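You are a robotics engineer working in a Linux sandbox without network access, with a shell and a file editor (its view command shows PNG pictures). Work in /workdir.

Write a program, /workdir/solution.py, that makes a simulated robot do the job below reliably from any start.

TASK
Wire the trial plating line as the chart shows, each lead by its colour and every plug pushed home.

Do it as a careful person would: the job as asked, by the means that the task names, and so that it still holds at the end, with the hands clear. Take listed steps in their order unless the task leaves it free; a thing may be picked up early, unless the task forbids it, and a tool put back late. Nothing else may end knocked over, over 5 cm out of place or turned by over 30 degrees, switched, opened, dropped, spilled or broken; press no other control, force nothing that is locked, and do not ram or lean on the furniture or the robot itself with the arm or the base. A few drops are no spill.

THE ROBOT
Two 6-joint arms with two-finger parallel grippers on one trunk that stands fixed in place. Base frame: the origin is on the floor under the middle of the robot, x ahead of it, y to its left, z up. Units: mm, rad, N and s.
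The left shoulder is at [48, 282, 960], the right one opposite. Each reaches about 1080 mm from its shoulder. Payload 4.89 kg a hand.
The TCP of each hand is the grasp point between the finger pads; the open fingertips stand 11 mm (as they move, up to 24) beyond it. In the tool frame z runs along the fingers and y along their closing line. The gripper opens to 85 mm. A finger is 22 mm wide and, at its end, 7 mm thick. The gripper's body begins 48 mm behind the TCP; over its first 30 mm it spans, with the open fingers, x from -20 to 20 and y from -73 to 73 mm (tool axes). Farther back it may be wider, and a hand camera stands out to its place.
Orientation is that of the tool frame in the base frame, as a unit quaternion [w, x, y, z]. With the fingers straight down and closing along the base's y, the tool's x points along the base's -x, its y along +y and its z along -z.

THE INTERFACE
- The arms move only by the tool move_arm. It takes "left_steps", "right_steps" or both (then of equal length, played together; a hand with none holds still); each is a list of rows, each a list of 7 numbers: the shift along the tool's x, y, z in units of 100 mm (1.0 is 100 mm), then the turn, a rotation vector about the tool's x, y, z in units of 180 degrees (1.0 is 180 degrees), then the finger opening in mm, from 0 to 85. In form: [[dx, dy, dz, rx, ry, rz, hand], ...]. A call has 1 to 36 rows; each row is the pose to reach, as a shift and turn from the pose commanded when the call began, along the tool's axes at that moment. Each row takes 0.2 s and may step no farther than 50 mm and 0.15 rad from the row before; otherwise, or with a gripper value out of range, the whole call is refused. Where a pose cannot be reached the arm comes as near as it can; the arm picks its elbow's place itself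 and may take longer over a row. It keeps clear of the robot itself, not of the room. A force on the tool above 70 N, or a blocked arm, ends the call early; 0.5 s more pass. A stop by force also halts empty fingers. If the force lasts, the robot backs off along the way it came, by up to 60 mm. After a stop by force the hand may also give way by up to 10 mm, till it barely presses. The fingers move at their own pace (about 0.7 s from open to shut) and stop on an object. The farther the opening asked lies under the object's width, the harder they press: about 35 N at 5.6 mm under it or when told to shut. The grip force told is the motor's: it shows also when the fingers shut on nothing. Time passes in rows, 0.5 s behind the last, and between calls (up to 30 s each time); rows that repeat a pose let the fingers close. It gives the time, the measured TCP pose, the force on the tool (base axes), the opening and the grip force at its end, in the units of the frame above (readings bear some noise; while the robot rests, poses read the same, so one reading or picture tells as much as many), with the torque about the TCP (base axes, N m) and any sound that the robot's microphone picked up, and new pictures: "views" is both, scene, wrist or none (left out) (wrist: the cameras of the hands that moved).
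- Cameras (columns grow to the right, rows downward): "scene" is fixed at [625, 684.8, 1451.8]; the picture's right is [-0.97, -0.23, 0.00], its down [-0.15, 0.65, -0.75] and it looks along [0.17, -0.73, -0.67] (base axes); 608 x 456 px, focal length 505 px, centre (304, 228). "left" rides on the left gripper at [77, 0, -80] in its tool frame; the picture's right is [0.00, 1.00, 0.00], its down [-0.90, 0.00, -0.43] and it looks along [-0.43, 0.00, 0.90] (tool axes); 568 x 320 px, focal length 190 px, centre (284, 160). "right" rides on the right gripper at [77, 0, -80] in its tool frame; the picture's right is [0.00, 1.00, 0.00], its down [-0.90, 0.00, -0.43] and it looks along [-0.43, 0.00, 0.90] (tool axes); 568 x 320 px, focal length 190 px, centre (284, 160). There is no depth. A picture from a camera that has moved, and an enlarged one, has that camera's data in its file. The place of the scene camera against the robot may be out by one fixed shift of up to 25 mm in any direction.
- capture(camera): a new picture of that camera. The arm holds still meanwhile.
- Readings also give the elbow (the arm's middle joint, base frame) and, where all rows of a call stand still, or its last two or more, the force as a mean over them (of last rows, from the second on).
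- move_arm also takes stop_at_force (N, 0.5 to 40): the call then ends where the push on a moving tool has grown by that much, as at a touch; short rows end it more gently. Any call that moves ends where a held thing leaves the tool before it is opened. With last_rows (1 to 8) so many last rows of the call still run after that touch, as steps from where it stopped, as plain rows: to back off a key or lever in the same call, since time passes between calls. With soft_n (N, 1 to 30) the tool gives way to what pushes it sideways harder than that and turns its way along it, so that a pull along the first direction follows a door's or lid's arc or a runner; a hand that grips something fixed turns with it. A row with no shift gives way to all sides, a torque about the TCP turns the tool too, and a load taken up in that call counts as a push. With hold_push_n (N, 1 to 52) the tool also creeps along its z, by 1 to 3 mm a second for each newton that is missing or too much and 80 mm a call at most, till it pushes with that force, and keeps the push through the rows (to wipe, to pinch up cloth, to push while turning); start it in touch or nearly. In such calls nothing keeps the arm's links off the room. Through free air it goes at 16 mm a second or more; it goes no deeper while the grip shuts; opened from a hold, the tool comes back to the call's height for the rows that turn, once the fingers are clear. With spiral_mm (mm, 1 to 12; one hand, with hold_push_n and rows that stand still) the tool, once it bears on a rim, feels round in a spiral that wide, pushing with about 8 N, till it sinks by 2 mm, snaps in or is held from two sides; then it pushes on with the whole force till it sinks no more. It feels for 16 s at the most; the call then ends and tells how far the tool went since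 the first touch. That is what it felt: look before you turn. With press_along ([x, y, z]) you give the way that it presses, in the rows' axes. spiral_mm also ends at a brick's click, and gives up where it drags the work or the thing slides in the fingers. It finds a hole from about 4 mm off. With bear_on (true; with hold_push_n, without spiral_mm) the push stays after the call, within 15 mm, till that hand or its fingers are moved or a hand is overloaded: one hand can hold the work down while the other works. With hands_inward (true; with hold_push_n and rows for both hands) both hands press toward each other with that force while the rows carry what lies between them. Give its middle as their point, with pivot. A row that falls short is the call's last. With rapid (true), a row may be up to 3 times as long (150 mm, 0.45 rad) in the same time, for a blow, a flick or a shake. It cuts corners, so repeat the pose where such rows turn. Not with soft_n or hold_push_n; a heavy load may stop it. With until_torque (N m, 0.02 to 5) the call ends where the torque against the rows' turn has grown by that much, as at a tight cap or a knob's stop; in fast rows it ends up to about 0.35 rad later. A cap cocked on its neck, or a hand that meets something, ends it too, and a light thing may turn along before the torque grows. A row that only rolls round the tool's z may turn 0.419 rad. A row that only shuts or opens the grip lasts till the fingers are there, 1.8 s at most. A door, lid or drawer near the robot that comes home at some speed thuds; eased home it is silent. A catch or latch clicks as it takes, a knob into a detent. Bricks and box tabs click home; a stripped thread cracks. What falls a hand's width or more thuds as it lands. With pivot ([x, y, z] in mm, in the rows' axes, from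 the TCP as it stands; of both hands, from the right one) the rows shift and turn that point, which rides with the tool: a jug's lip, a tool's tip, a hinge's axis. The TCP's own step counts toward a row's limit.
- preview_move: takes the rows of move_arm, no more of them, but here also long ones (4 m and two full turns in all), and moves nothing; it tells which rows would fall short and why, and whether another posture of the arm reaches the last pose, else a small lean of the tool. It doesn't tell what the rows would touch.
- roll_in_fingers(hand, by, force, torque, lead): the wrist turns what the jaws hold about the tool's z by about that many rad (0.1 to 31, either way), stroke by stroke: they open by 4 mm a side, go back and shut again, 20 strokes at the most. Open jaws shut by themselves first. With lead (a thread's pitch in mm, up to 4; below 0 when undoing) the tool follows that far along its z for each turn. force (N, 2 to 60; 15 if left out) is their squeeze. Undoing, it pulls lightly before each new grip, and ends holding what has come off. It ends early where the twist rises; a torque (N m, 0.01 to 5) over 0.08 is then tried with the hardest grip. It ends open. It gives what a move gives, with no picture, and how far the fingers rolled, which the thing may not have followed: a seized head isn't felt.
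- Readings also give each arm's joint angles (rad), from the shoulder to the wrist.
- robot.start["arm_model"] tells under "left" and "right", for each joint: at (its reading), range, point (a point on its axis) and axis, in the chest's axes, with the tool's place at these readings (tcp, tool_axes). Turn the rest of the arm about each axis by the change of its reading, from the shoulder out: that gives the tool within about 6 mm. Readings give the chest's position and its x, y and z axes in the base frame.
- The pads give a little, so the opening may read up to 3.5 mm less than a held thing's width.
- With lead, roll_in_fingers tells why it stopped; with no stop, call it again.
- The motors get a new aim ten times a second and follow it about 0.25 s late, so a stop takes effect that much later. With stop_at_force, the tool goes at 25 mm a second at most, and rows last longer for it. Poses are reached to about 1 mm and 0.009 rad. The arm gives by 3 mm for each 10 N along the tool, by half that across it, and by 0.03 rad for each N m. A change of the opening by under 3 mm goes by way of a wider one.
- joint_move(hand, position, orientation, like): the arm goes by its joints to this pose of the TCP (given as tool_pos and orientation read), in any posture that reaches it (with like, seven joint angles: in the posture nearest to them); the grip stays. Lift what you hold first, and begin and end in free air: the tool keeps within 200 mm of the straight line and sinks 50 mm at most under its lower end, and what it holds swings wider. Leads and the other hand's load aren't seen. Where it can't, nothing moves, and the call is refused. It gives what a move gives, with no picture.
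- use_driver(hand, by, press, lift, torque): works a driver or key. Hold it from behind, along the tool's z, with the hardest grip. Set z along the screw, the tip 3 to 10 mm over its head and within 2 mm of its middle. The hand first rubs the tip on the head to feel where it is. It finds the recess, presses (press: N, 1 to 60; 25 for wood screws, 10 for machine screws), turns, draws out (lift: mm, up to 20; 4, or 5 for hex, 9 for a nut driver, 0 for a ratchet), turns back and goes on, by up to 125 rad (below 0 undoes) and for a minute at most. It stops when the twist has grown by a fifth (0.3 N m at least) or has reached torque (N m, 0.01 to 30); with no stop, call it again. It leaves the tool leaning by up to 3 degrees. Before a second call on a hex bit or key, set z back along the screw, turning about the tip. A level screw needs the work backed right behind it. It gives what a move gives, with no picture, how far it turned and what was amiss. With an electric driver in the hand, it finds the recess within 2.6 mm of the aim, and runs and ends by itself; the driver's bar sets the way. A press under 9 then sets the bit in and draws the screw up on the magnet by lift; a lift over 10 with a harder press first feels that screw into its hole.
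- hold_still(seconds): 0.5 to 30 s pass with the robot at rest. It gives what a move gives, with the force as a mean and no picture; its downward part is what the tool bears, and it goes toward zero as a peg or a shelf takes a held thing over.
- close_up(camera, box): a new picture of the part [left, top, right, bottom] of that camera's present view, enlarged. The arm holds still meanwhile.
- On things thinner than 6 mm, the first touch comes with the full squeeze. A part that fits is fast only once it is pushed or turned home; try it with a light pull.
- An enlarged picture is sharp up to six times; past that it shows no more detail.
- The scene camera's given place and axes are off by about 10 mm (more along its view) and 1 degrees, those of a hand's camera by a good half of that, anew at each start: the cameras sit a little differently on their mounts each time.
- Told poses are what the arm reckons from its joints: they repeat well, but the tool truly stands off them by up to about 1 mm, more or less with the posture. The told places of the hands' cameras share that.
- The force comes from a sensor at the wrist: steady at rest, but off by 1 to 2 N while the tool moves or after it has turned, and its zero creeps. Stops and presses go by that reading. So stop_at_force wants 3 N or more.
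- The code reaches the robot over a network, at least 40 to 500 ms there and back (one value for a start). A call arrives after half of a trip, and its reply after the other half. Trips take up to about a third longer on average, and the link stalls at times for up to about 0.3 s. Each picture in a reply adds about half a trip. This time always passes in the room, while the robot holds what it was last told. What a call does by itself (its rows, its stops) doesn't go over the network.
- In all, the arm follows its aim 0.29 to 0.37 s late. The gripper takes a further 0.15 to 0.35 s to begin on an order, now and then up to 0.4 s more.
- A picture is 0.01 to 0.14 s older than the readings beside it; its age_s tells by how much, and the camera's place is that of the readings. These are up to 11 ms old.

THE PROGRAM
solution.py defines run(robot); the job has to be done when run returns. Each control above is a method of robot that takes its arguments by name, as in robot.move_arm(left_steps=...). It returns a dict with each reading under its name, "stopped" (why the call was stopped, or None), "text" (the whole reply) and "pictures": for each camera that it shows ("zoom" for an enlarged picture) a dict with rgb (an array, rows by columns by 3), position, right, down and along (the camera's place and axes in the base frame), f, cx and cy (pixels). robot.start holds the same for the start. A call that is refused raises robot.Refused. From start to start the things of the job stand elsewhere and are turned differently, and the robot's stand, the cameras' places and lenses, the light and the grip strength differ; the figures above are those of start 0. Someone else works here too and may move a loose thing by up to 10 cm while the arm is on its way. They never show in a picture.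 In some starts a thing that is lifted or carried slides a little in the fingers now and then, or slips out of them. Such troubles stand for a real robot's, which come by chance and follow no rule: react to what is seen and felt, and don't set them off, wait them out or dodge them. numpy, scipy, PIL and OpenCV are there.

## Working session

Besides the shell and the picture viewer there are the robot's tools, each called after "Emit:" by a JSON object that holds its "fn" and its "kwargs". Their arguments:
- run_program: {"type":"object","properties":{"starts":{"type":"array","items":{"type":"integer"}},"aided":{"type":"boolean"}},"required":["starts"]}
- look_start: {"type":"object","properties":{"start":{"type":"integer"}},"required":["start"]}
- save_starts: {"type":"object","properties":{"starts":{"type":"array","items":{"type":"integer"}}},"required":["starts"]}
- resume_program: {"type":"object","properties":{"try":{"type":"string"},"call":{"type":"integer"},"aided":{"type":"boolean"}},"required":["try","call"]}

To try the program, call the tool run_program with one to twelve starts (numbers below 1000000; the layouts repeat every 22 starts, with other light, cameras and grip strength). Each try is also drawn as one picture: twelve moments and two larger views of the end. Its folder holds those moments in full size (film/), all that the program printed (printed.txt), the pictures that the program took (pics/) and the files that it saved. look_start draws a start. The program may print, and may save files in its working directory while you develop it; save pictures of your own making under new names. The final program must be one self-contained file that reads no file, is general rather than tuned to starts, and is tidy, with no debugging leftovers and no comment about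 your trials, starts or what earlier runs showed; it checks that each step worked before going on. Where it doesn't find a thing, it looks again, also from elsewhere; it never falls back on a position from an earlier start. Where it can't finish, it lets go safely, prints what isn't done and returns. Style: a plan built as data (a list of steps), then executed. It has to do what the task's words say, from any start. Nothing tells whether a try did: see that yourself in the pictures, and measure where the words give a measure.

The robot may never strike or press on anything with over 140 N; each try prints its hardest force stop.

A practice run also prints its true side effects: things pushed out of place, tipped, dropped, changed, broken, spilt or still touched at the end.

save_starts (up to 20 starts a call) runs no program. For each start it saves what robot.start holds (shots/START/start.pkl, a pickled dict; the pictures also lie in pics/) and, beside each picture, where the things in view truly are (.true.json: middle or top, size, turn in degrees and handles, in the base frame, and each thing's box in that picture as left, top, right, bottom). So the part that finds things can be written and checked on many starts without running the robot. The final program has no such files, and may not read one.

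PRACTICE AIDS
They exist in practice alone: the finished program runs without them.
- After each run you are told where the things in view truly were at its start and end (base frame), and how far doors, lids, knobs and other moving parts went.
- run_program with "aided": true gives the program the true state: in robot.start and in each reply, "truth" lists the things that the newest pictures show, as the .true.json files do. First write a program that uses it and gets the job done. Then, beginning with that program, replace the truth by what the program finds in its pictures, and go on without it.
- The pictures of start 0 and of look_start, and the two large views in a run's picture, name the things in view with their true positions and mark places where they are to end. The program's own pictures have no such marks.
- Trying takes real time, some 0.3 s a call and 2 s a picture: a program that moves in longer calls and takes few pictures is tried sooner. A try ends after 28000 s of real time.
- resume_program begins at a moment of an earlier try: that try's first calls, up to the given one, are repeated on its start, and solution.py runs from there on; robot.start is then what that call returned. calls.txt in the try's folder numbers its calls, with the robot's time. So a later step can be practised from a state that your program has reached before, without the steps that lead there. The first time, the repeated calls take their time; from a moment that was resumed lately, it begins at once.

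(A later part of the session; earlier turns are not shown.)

View /workdir/v/a.png

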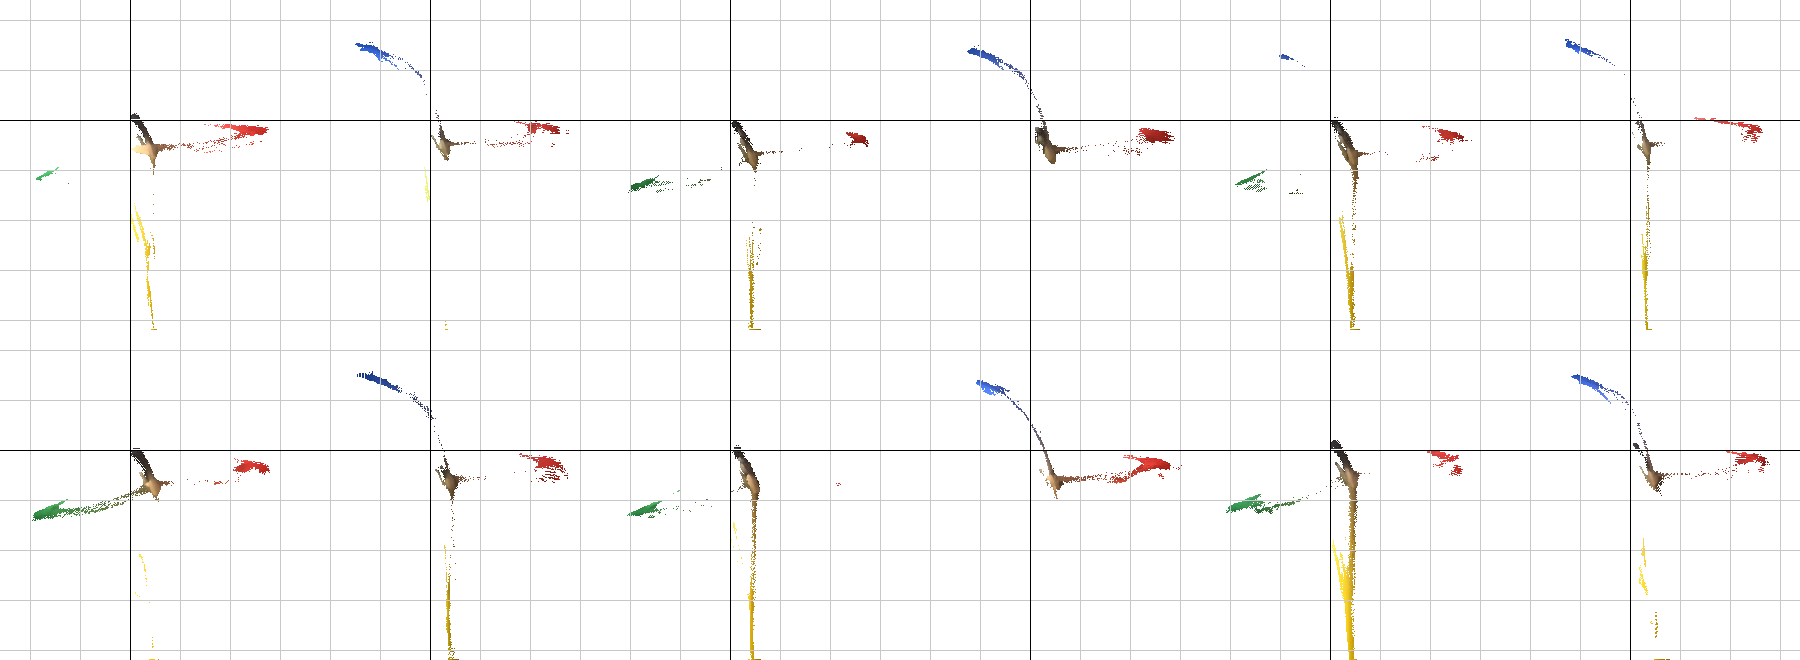

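```bash
cd /workdir && ls -la . src runs && cat src/10_head.py src/20_rig.py
```

```text
.:
total 112
drwxr-xr-x  8 agent agent  4096 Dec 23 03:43 .
drwxr-xr-x 22 root  root   4096 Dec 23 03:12 ..
-rw-r--r--  1 agent agent  2600 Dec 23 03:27 base.py
-rw-r--r--  1 agent agent  1870 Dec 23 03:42 cal007.pkl
-rw-r--r--  1 agent agent  1542 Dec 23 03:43 dev.py
-rw-r--r--  1 agent agent   835 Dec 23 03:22 kin.py
-rw-r--r--  1 agent agent   775 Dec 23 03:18 mont.py
drwxr-xr-x  2 agent agent  4096 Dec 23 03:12 pics
drwxr-xr-x 14 agent agent  4096 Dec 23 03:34 runs
drwxr-xr-x 26 agent agent  4096 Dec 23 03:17 shots
-rw-r--r--  1 agent agent 10496 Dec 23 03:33 solution.py
drwxr-xr-x  2 agent agent  4096 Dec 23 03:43 src
drwxr-xr-x  3 agent agent  4096 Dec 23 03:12 start0
-rw-r--r--  1 agent agent  1655 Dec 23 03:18 t1.py
-rw-r--r--  1 agent agent  1442 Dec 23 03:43 t10.py
-rw-r--r--  1 agent agent  2705 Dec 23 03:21 t2.py
-rw-r--r--  1 agent agent  2690 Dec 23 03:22 t2b.py
-rw-r--r--  1 agent agent   917 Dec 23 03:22 t3.py
-rw-r--r--  1 agent agent   356 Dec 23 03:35 t4.py
-rw-r--r--  1 agent agent   665 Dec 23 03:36 t5.py
-rw-r--r--  1 agent agent   886 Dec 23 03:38 t6.py
-rw-r--r--  1 agent agent  1417 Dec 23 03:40 t7.py
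-rw-r--r--  1 agent agent  1456 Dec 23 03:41 t7b.py
-rw-r--r--  1 agent agent   327 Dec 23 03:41 t8.py
-rw-r--r--  1 agent agent  1004 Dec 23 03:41 t9.py
drwxr-xr-x  2 agent agent  4096 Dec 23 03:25 v

runs:
total 56
drwxr-xr-x 14 agent agent 4096 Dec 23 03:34 .
drwxr-xr-x  8 agent agent 4096 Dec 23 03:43 ..
drwxr-xr-x  4 agent agent 4096 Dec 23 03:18 003_start0
drwxr-xr-x  4 agent agent 4096 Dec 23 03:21 004_start0
drwxr-xr-x  4 agent agent 4096 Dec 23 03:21 004_start13
drwxr-xr-x  4 agent agent 4096 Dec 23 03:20 004_start5
drwxr-xr-x  4 agent agent 4096 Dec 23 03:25 005_start0
drwxr-xr-x  4 agent agent 4096 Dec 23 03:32 006_start0
drwxr-xr-x  4 agent agent 4096 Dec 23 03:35 007_start1
drwxr-xr-x  4 agent agent 4096 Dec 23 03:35 007_start12
drwxr-xr-x  4 agent agent 4096 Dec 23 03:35 007_start14
drwxr-xr-x  4 agent agent 4096 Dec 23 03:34 007_start19
drwxr-xr-x  4 agent agent 4096 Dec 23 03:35 007_start2
drwxr-xr-x  4 agent agent 4096 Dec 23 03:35 007_start7

src:
total 40
drwxr-xr-x 2 agent agent 4096 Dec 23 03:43 .
drwxr-xr-x 8 agent agent 4096 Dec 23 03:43 ..
-rw-r--r-- 1 agent agent 3991 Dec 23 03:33 10_head.py
-rw-r--r-- 1 agent agent 4337 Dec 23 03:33 20_rig.py
-rw-r--r-- 1 agent agent 8103 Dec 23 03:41 30_bench.py
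-rw-r--r-- 1 agent agent 9034 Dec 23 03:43 40_leads.py
"""Wire the trial plating line as its chart shows.

The hand cameras are calibrated, the row of sockets is found and the chart is read. From these
a plan of steps is built, one for each plug, and executed. A plug is found, picked up, measured
in the fingers, lined up with its socket and pushed till it snaps home.

Lengths are in mm, angles in degrees. Once the sockets are found, places are in the bench frame:
x points into the instruments' fronts (0 on them), y to the left, z up from the bench top.
"""
import itertools
from dataclasses import dataclass, field, replace

import cv2
import numpy as np
from scipy.optimize import least_squares
from scipy.spatial.transform import Rotation

cv2.setNumThreads(1)

SIDE = {"left": 1, "right": -1}
OTHER = {"left": "right", "right": "left"}
COLOURS = ("red", "yellow", "green", "blue", "black")
X, Y, Z = np.eye(3)

# A plug along its axis, from the middle of its body, and the lead that joins two plugs.
PIN_TIP, BODY_HALF, CONE_END = 31.0, 15.0, -25.0
BODY_RADIUS, CABLE_RADIUS = 6.5, 2.0
LEAD_LENGTH = 470.0
# The sockets.
SOCKET_COUNT, SOCKET_HEIGHT, RING_RADIUS, HOLE_RADIUS = 10, 45.0, 10.0, 2.7
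# The hand. It leans back by TILT, so that its body stays clear of the instruments.
CAMERA_IN_TOOL = np.array([77.0, 0.0, -80.0])
CAMERA_AXIS = np.array([-0.43, 0.0, 0.903])
TILT = 20.0
WIDE, SHUT = 85.0, 0.0


class Trouble(Exception):
    """A step did not work."""


# ------------------------------------------------------------------------------------ geometry

def turn(axis, degrees):
    return Rotation.from_rotvec(np.radians(degrees) * np.asarray(axis, float)).as_matrix()


def heading(yaw):
    return np.array([np.cos(np.radians(yaw)), np.sin(np.radians(yaw)), 0.0])


def wrap(degrees):
    return (degrees + 180.0) % 360.0 - 180.0


def norm(vectors):
    return np.linalg.norm(vectors, axis=-1)


def unit(vectors):
    return vectors / np.maximum(norm(vectors), 1e-9)[..., None]


def tool_axes(yaw, tilt):
    """Fingers down and swung toward the heading by tilt, the camera behind them."""
    return turn(Z, yaw) @ turn(Y, 180.0 - tilt)


def camera_at(place, axes):
    """The tool pose that has its camera at this place."""
    return np.asarray(place, float) - axes @ CAMERA_IN_TOOL, axes


def looking_at(target, distance, yaw, tilt, spin=0.0):
    """The tool pose whose camera looks at the target from this far."""
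    axes = tool_axes(yaw, tilt) @ turn(CAMERA_AXIS, spin)
    return camera_at(target - distance * (axes @ CAMERA_AXIS), axes)


def grid(origin, down, across, rows, columns):
    """The points of a plane, as the pixels of a picture of it."""
    return (np.asarray(origin, np.float32)
            + np.arange(rows, dtype=np.float32)[:, None, None] * np.asarray(down, np.float32)
            + np.arange(columns, dtype=np.float32)[None, :, None] * np.asarray(across, np.float32))


def sample(image, pixels):
    pixels = np.ascontiguousarray(pixels, np.float32)
    return cv2.remap(image, pixels, None, cv2.INTER_LINEAR, borderMode=cv2.BORDER_REPLICATE)


@dataclass
class View:
    """A picture with its camera; the columns of axes are its right, down and along."""
    hand: str
    rgb: np.ndarray
    place: np.ndarray
    axes: np.ndarray
    f: float
    centre: np.ndarray

    def pixels(self, points):
        local = (points - self.place) @ self.axes
        return self.centre + self.f * local[..., :2] / np.maximum(local[..., 2:], 1.0)

    def rays(self, pixels):
        flat = (pixels - self.centre) / self.f
        return unit(np.concatenate([flat, np.ones_like(flat[..., :1])], -1) @ self.axes.T)

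    def shows(self, pixels):
        return ((pixels >= 0) & (pixels <= np.array(self.rgb.shape[1::-1]) - 1)).all(-1)

    def corrected(self, mount):
        """With the camera's mounting error (a shift and a turn in its own axes) taken out."""
        return replace(self, place=self.place + self.axes @ mount[:3],
                       axes=self.axes @ turn(mount[3:], 1.0))


# ----------------------------------------------------------------------------------- the robot

class Rig:
    """Moves the arms and takes pictures, in the bench frame."""

    def __init__(self, robot):
        self.robot = robot
        self.state = robot.start
        self.origin, self.axes = np.zeros(3), np.eye(3)
        self.mount = {hand: np.zeros(6) for hand in SIDE}
        self.opening = {hand: WIDE for hand in SIDE}
        self.lens = {hand: robot.start["pictures"][hand] for hand in SIDE}

    def pose(self, hand):
        w, x, y, z = self.state[hand + "_orientation"]
        return (self.axes.T @ (self.state[hand + "_tool_pos"] - self.origin),
                self.axes.T @ Rotation.from_quat([x, y, z, w]).as_matrix())

    def gap(self, hand):
        return self.state[hand + "_finger_gap"]

    def force(self, hand):
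        return self.axes.T @ self.state[hand + "_ft_force"]

    def heard(self, sound):
        return sound in str(self.state.get("heard", ""))

    def play(self, rows, **options):
        self.state = self.robot.move_arm(
            **{hand + "_steps": np.array(steps, float).tolist() for hand, steps in rows.items()},
            **options)
        return self.state["stopped"]

    def move(self, ways, step=45.0, **options):
        """Takes each hand through its list of poses. Gives why it was stopped, or None."""
        paths = {}
        for hand, way in ways.items():
            paths[hand] = path = []
            for (start, start_axes), (end, end_axes) in zip([self.pose(hand), *way], way):
                swing = np.degrees(Rotation.from_matrix(end_axes @ start_axes.T).as_rotvec())
                count = int(np.ceil(max(norm(end - start) / step, norm(swing) / 7.5, 1)))
                path += [(start + share * (end - start), turn(swing, share) @ start_axes)
                         for share in np.arange(1, count + 1) / count]
        length = max(map(len, paths.values()))
        for part in np.array_split(np.arange(length), -(-length // 36)):
            rows = {}
            for hand, path in paths.items():
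                here, axes = self.pose(hand)
                rows[hand] = [[*(axes.T @ (place - here) / 100.0),
                               *(Rotation.from_matrix(axes.T @ aim).as_rotvec() / np.pi),
                               self.opening[hand]]
                              for place, aim in (path[min(k, len(path) - 1)] for k in part)]
            if self.play(rows, **options):
                break
        return self.state["stopped"]

    def go(self, ways, step=45.0):
        """A move that nothing should stop."""
        stopped = self.move(ways, step)
        if stopped:
            raise Trouble(stopped)

    def grip(self, hand, opening):
        self.opening[hand] = opening
        self.play({hand: [[0, 0, 0, 0, 0, 0, opening]]})

    def picture(self, hand, box=None):
        """A picture from a hand's camera, or the enlarged part of it within the box."""
        if box is None:
            shot = self.robot.capture(camera=hand)["pictures"][hand]
        else:
            shot = self.robot.close_up(camera=hand, box=[int(v) for v in box])["pictures"]["zoom"]
        axes = Rotation.from_matrix(np.c_[shot["right"], shot["down"], shot["along"]]).as_matrix()
        view = View(hand, np.asarray(shot["rgb"], np.uint8),
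                    self.axes.T @ (shot["position"] - self.origin), self.axes.T @ axes,
                    shot["f"], np.array([shot["cx"], shot["cy"]]) - 0.5)
        return view.corrected(self.mount[hand])

    def picture_of(self, hand, points):
        """An enlarged picture that just holds these points."""
        place, axes = self.pose(hand)
        lens = self.lens[hand]
        camera = View(hand, lens["rgb"], place + axes @ CAMERA_IN_TOOL,
                      axes @ np.c_[Y, np.cross(CAMERA_AXIS, Y), CAMERA_AXIS],
                      lens["f"], np.array([lens["cx"], lens["cy"]])).corrected(self.mount[hand])
        whole = np.array(camera.rgb.shape[1::-1])
        pixels = np.clip(camera.pixels(np.asarray(points, float)), 0, whole)
        size = whole * np.clip((np.ptp(pixels, axis=0) / whole).max(), 1 / 6, 1)
        corner = np.clip((pixels.min(0) + pixels.max(0) - size) / 2, 0, whole - size)
        return self.picture(hand, np.round([*corner, *(corner + size)]))
```

```bash
cd /workdir && cat src/30_bench.py src/40_leads.py
```

```text
# ------------------------------------------------------------ cameras, sockets and the chart

def matched_features(views):
    """Rows of (view, view, its ray, its ray) for the features that two standpoints both show."""
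    sift = cv2.SIFT_create(900, contrastThreshold=0.03, enable_precise_upscale=True)
    rays, marks = {}, {}
    for index, view in enumerate(views):
        keys, found = sift.detectAndCompute(cv2.cvtColor(view.rgb, cv2.COLOR_RGB2GRAY), None)
        fine = [k for k, key in enumerate(keys) if key.size < 12]
        if len(fine) > 10:
            flat = (np.array([keys[k].pt for k in fine]) - view.centre) / view.f
            rays[index], marks[index] = np.c_[flat, np.ones(len(flat))], found[fine]
    matches = []
    for i, j in itertools.combinations(rays, 2):
        if norm(views[i].place - views[j].place) > 40.0:
            matches += [[i, j, *rays[i][best.queryIdx], *rays[j][best.trainIdx]]
                        for best, second in cv2.BFMatcher().knnMatch(marks[i], marks[j], 2)
                        if best.distance < 0.75 * second.distance]
    return np.array(matches).reshape(-1, 8)


def calibrate(views):
    """A hand camera's mounting error, and the places of the features that gave it."""
    matches = matched_features(views)
    places, axes, focal = (np.array([getattr(view, name) for view in views])
                           for name in ("place", "axes", "f"))

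    def sight_lines(mount, rows):
        true_places, true_axes = places + axes @ mount[:3], axes @ turn(mount[3:], 1.0)
        for index, ray in ((rows[:, 0], rows[:, 2:5]), (rows[:, 1], rows[:, 5:])):
            index = index.astype(int)
            yield (true_places[index], unit(np.einsum("nij,nj->ni", true_axes[index], ray)),
                   focal[index])

    def misses(mount, rows):
        (a, ray_a, f_a), (b, ray_b, f_b) = sight_lines(mount, rows)
        normal_a, normal_b = np.cross(b - a, ray_a), np.cross(b - a, ray_b)
        return (normal_a * ray_b).sum(1) / np.hypot(norm(normal_a) / f_b, norm(normal_b) / f_a)

    mount = np.zeros(6)
    for limit in (15.0, 2.0):
        good = matches[abs(misses(mount, matches)) < limit]
        if len(good) < 300:
            raise Trouble("too little is seen to calibrate a camera")
        mount = least_squares(misses, mount, args=(good,), loss="cauchy", f_scale=limit / 5).x
    (a, ray_a, _), (b, ray_b, _) = sight_lines(mount, good)
    normal = np.cross(ray_a, ray_b)
    depth = (np.cross(b - a, ray_b) * normal).sum(1) / (norm(normal) ** 2 + 1e-12)
    return mount, (a + depth[:, None] * ray_a)[(norm(normal) > 0.2) & (depth > 150) & (depth < 900)]


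def upright_plane(points):
    """The heading of the upright plane that holds the most points, and those points."""
    best = (0.0, points[:0])
    for yaw in np.arange(-30.0, 30.1, 0.25):
        depth = points @ heading(yaw)
        ranked = np.sort(depth)
        start = ranked[np.argmax(np.searchsorted(ranked, ranked + 4.0) - np.arange(len(ranked)))]
        inside = points[(depth >= start) & (depth <= start + 4.0)]
        if len(inside) > len(best[1]):
            best = (yaw, inside)
    return best


def roundness(rgb, radius):
    """For each pixel, the share of the pattern within the radius that is rings about it."""
    image = rgb[..., 0].astype(np.float32) - 128.0
    distance = norm(np.moveaxis(np.mgrid[-radius:radius + 1, -radius:radius + 1], 0, -1))

    def total(values, kernel):
        return cv2.filter2D(values, -1, kernel.astype(np.float32))

    def energy(kernel):
        return total(image, kernel) ** 2 / float(kernel.sum())

    disc = distance < radius + 0.5
    level = energy(disc)
    rings = sum(energy(np.round(distance) == r) for r in range(radius + 1))
    return (rings - level) / (total(image ** 2, disc) - level + 20.0 * float(disc.sum()))


def peaks(score, radius, least):
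    """The local maxima as (row, column), to a fraction of a pixel, the highest first."""
    top = (score == cv2.dilate(score, np.ones((2 * radius + 1,) * 2))) & (score > least)
    found = []
    for row, column in sorted(np.argwhere(top[1:-1, 1:-1]) + 1, key=lambda at: -score[tuple(at)]):
        lines = np.array([score[row - 1:row + 2, column], score[row, column - 1:column + 2]])
        found.append([row, column] + lines @ [-0.5, 0, 0.5] / (lines @ [-1, 2, -1] + 1e-9))
    return found


def crossing(lines):
    """The point nearest to lines given as (point, direction)."""
    across = [np.eye(3) - np.outer(ray, ray) for _, ray in lines]
    return np.linalg.lstsq(sum(across), sum(m @ p for m, (p, _) in zip(across, lines)),
                           rcond=None)[0]


def find_sockets(views, points):
    """The sockets from left to right, as rings on the plane of the instruments' fronts."""
    yaw, front = upright_plane(points)
    left, scale = heading(yaw + 90.0), 0.8
    corner = front.mean(0) + 750.0 * left + 80.0 * Z
    plane = grid(corner, -scale * Z, -scale * left, int(160 / scale), int(1500 / scale))
    groups = []
    for view in views:
        pixels = view.pixels(plane)
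        seen = view.shows(pixels) & (norm(plane - view.place) < 1.8 * view.f)
        columns = np.flatnonzero(seen.any(0))
        if len(columns) < 40:
            continue
        part = np.s_[:, columns[0]:columns[-1]]
        score = roundness(sample(view.rgb, pixels[part]), round((RING_RADIUS + 2.0) / scale))
        for row, column in peaks(score * seen[part], 12, 0.45):
            spot = corner - scale * (row * Z + (column + columns[0]) * left)
            group = next((g for g in groups if norm(g[0][0] - spot) < 8.0), None)
            if group is None:
                groups.append(group := [])
            group.append((spot, unit(spot - view.place)))
    print([(g[0][0][1:].round().tolist(),len(g)) for g in sorted(groups,key=lambda g:-g[0][0][1])])#DEV
    groups = [group for group in groups if len(group) >= 3]
    height = np.median([spot[2] for group in groups for spot, _ in group] or [0.0])
    sockets = [crossing(group) for group in groups if abs(group[0][0][2] - height) < 7.0]
    if len(sockets) != SOCKET_COUNT:
        raise Trouble(f"{len(sockets)} sockets are seen, not {SOCKET_COUNT}")
    return np.array(sorted(sockets, key=lambda socket: -socket @ left))


def ink_colour(rgb):
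    """The name of a printed colour, given relative to the paper's."""
    hue, saturation, value = cv2.cvtColor(np.float32([[rgb]]), cv2.COLOR_RGB2HSV)[0, 0]
    if saturation * value < 0.15:
        return "black" if value < 0.6 else None
    hues = {"red": 0.0, "yellow": 52.0, "green": 135.0, "blue": 222.0}
    return min(hues, key=lambda colour: abs(wrap(hues[colour] - hue)))


def read_chart(view):
    """The colour of the wire that leaves each of the chart's terminals, from left to right.

    The chart's terminals stand in the order of the sockets. Just under them, a level line
    crosses all the wires, which show as evenly spaced narrow strokes on the paper.
    """
    middle = view.rays(np.array(view.rgb.shape[1::-1]) / 2.0)
    down = np.cross(Y, unit(middle * [1, 0, 1]))
    plane = grid(view.place + view.f * middle - 160 * down + 284 * Y, down, -Y / 2, 320, 1136)
    image = cv2.blur(sample(view.rgb, view.pixels(plane)).astype(np.float32), (3, 3)) + 1.0
    ink = image / cv2.morphologyEx(image, cv2.MORPH_CLOSE, np.ones((1, 31)))
    readings = []
    for line in ink:
        darkest = line.min(1)
        edges = np.flatnonzero(np.diff(np.r_[0, darkest < 0.65, 0])).reshape(-1, 2)
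        strokes = [a + darkest[a:b].argmin() for a, b in edges]
        for first in range(len(strokes) - SOCKET_COUNT + 1):
            row = strokes[first:first + SOCKET_COUNT]
            if np.diff(row).max() < 1.6 * np.diff(row).min():
                colours = tuple(ink_colour(line[at]) for at in row)
                if all(colours.count(colour) == 2 for colour in COLOURS):
                    readings.append(colours)
    best = max(readings, key=readings.count, default=None)
    if readings.count(best) < 4:
        raise Trouble("the chart can't be read")
    return best


# ----------------------------------------------------------------------------- leads and plugs

@dataclass
class Plug:
    """The middle of a plug's body, and the way that its pin points."""
    colour: str
    centre: np.ndarray
    axis: np.ndarray

    @property
    def yaw(self):
        return np.degrees(np.arctan2(self.axis[1], self.axis[0]))

    @property
    def pitch(self):
        return np.degrees(np.arcsin(self.axis[2]))

    def along(self, distance):
        return self.centre + distance * self.axis

    def carried(self, place, axes):
        return Plug(self.colour, place + axes @ self.centre, axes @ self.axis)

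    def relative_to(self, place, axes):
        return self.carried(-axes.T @ place, axes.T)


def disc(radius):
    return cv2.getStructuringElement(cv2.MORPH_ELLIPSE, (2 * int(radius) + 1,) * 2)


def grown(mask, radius):
    return cv2.dilate(mask.astype(np.uint8), disc(radius)) > 0


def distance_from(mask):
    return cv2.distanceTransform((~mask).astype(np.uint8), cv2.DIST_L2, 5)


def colour_masks(rgb, wood, widest=None):
    """Where each lead's colour shows, judged against the colour of the bench top.

    With widest (pixels), black is only what is narrower than that.
    """
    image = cv2.GaussianBlur(rgb.astype(np.float32), (0, 0), 0.8) + 8.0
    red, level, blue = np.moveaxis(np.log(image / np.float32(wood + 8.0)), -1, 0)
    red, blue = red - level, blue - level
    masks = {"red": red > 0.48,
             "green": (red < -0.42) & (blue < 0.15),
             "blue": (blue > 0.6) & (red < -0.25)}
    masks["yellow"] = (blue + 0.8 * red < -0.36) & (blue < -0.2) & ~grown(masks["green"], 2)
    masks["black"] = ((level < -0.4) & (blue - red - 0.1 * level > 0.4)
                      & ~grown(masks["green"] | masks["blue"], 2))
    if widest:
        around = cv2.morphologyEx(level, cv2.MORPH_CLOSE, np.ones((int(widest) | 1,) * 2))
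        masks["black"] &= level < around - 0.35
    return masks


class Map:
    """The leads on a part of the bench as seen from above, one pixel to the mm."""
    HEIGHT = 6.0

    def __init__(self, views, wood, low, high):
        self.low = np.round(low[:2])
        rows, columns = (np.round(high[:2]) - self.low).astype(int)
        plane = grid([*self.low, self.HEIGHT], X, Y, rows, columns)
        self.masks = {colour: np.zeros((rows, columns), bool) for colour in COLOURS}
        nearest = np.full((rows, columns), np.inf)
        for view in views:
            pixels = view.pixels(plane)
            aside = abs(plane[..., 1] - view.place[1])
            use = view.shows(pixels) & (aside < nearest) & (plane[..., 0] < -3.0)
            nearest[use] = aside[use]
            masks = colour_masks(view.rgb, wood[view.hand], 24.0 * view.f / view.place[2])
            for colour, mask in masks.items():
                self.masks[colour][use] = sample(mask.astype(np.float32), pixels)[use] > 0.5
        for colour, mask in self.masks.items():
            mask = mask & ~grown(distance_from(~mask) > 14.0, 20)
            self.masks[colour] = cv2.morphologyEx(mask.astype(np.uint8), cv2.MORPH_OPEN,
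                                                  disc(1)) > 0

    def at(self, layer, points):
        """A layer's values at these points, and 0 outside the map."""
        index = np.round(points[..., :2] - self.low).astype(int)
        inside = ((index >= 0) & (index < layer.shape)).all(-1)
        return layer[tuple(np.moveaxis(index * inside[..., None], -1, 0))] * inside

    def points(self, mask):
        flat = np.argwhere(mask) + self.low
        return np.c_[flat, np.full(len(flat), self.HEIGHT)]

    def others(self, colour):
        return np.any([mask for name, mask in self.masks.items() if name != colour], axis=0)

    def plugs(self, colour):
        """The plugs of this colour, the clearest first."""
        own, others = self.masks[colour], grown(self.others(colour), 1)
        spots = self.points(own & (distance_from(~own) > 2.5) & (distance_from(~(own | others)) > 4.5))
        spots = spots[::1 + len(spots) // 1200]
        body = [(a, b) for a in range(-13, 14, 3) for b in (-4.7, 0, 4.7)]
        tail = [(-18, -3), (-18, 3), (-21, -2), (-21, 2), (-24, 0), (-28, 0), (-33, 0), (-38, 0)]
        sides = [(a, b) for a in range(-26, 14, 4) for b in (-9.5, 9.5)] + [(-28, -5.5), (-28, 5.5)]
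        ahead = [(a, b) for a in (18.5, 21) for b in (-5, -3.3, 3.3, 5)] + [(35, 0), (39, 0)]
        shown = np.maximum(own, 0.7 * others).astype(np.float32)
        yaws = np.arange(-180.0, 180.0, 5.0)
        scores = np.array([sum(weight * self.at(layer, spots[:, None, :2]
                                                + part @ turn(Z, yaw)[:2, :2].T).mean(1)
                               for layer, part, weight in ((shown, body, 0.7), (shown, tail, 0.3),
                                                           (own, sides, -0.5), (own, ahead, -0.3)))
                           for yaw in yaws])
        found = []
        while scores.size and scores.max() > 0.72:
            which, spot = np.unravel_index(scores.argmax(), scores.shape)
            found.append(Plug(colour, spots[spot], heading(yaws[which])))
            offset = abs((spots - spots[spot]) @ turn(Z, yaws[which]))
            scores[:, (offset[:, 0] < 26.0) & (offset[:, 1] < 9.0)] = 0.0
        return found

    def lies_on(self, upper, lower):
        """At how many crossings the one lead runs on unbroken while it cuts the other in two."""
        meeting = grown(grown(self.masks[upper], 3) & self.masks[lower], 6)
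        count, places = cv2.connectedComponents(meeting.astype(np.uint8))

        def pieces(mask):
            sizes = cv2.connectedComponentsWithStats(mask.astype(np.uint8))[2][1:, cv2.CC_STAT_AREA]
            return (sizes >= 8).sum()

        return sum(pieces(self.masks[lower] & (places == k)) > pieces(self.masks[upper] & (places == k))
                   for k in range(1, count))


def plug_parts(plug):
    """The corners of a plug's convex parts: its eight-sided body, its cone, a stub of cable."""
    side = unit(np.cross(Z, plug.axis))
    angles = np.radians(np.arange(22.5, 360.0, 45.0))[:, None]
    ring = np.cos(angles) * side + np.sin(angles) * np.cross(plug.axis, side)
    return [np.concatenate([plug.along(at) + radius * ring for at, radius in ends])
            for ends in (((-BODY_HALF + 0.2, 7.0), (BODY_HALF - 0.2, 7.0)),
                         ((CONE_END, 3.2), (-BODY_HALF, 5.6)),
                         ((CONE_END - 8.0, 2.15), (CONE_END, 2.15)))]


def outline_distance(view, plug, pixels):
    """How far the pixels lie outside the plug's outline, in mm."""
    distances = []
    for part in plug_parts(plug):
        corners = view.pixels(part)
        hull = corners[cv2.convexHull(corners.astype(np.float32), returnPoints=False)[:, 0]]
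        outward = unit((np.roll(hull, -1, axis=0) - hull) @ [[0, -1], [1, 0]])
        distances.append((pixels @ outward.T - (hull * outward).sum(1)).max(1))
    return np.min(distances, axis=0) * ((plug.centre - view.place) @ view.axes[:, 2]) / view.f


def fit_plug(guess, views, wood, spread, trials=((0, 0, 0, 0, 0),)):
    """Fits a plug's outline to the pictures. Gives the plug and the length of outline that fits.

    spread is how far it may be from the guess: along, aside, up (mm), in yaw and in pitch.
    """
    def plug_at(change):
        yaw = guess.yaw + change[3]
        return Plug(guess.colour, guess.centre + turn(Z, guess.yaw) @ change[:3],
                    turn(Z, yaw) @ turn(Y, -guess.pitch - change[4]) @ X)

    outlines, spacing = [], 0.5
    for view in views:
        mask = colour_masks(view.rgb, wood[view.hand])[guess.colour].astype(np.uint8)
        scale = view.f / norm(guess.centre - view.place)
        mask = cv2.morphologyEx(mask, cv2.MORPH_OPEN, disc(0.7 * scale))
        contours = cv2.findContours(mask, cv2.RETR_LIST, cv2.CHAIN_APPROX_NONE)[0]
        pixels = np.concatenate([np.zeros((0, 2)), *(c[:, 0] for c in contours if len(c) > 12 * scale)])
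        pixels = pixels[np.arange(0, len(pixels) - 0.5, spacing * scale).astype(int)]
        pixels = pixels[view.shows(pixels - 1) & view.shows(pixels + 1)]
        outlines.append(pixels[outline_distance(view, guess, pixels) < 9.0])

    def distances(change):
        plug = plug_at(change)
        return np.concatenate([outline_distance(view, plug, pixels)
                               for view, pixels in zip(views, outlines)])

    def misses(change, slack):
        off = distances(change) / slack
        return np.r_[off / np.hypot(1.0, off), change / spread]

    fits = []
    for change in np.array(trials, float):
        for slack in (2.0, 0.5):
            fit = least_squares(misses, change, args=(slack,), method="lm", x_scale=spread,
                                ftol=1e-4, max_nfev=120)
            change = fit.x
        fits.append(fit)
    change = min(fits, key=lambda fit: fit.cost).x
    return plug_at(change), spacing * (abs(distances(change)) < 0.6).sum() / len(views)
```

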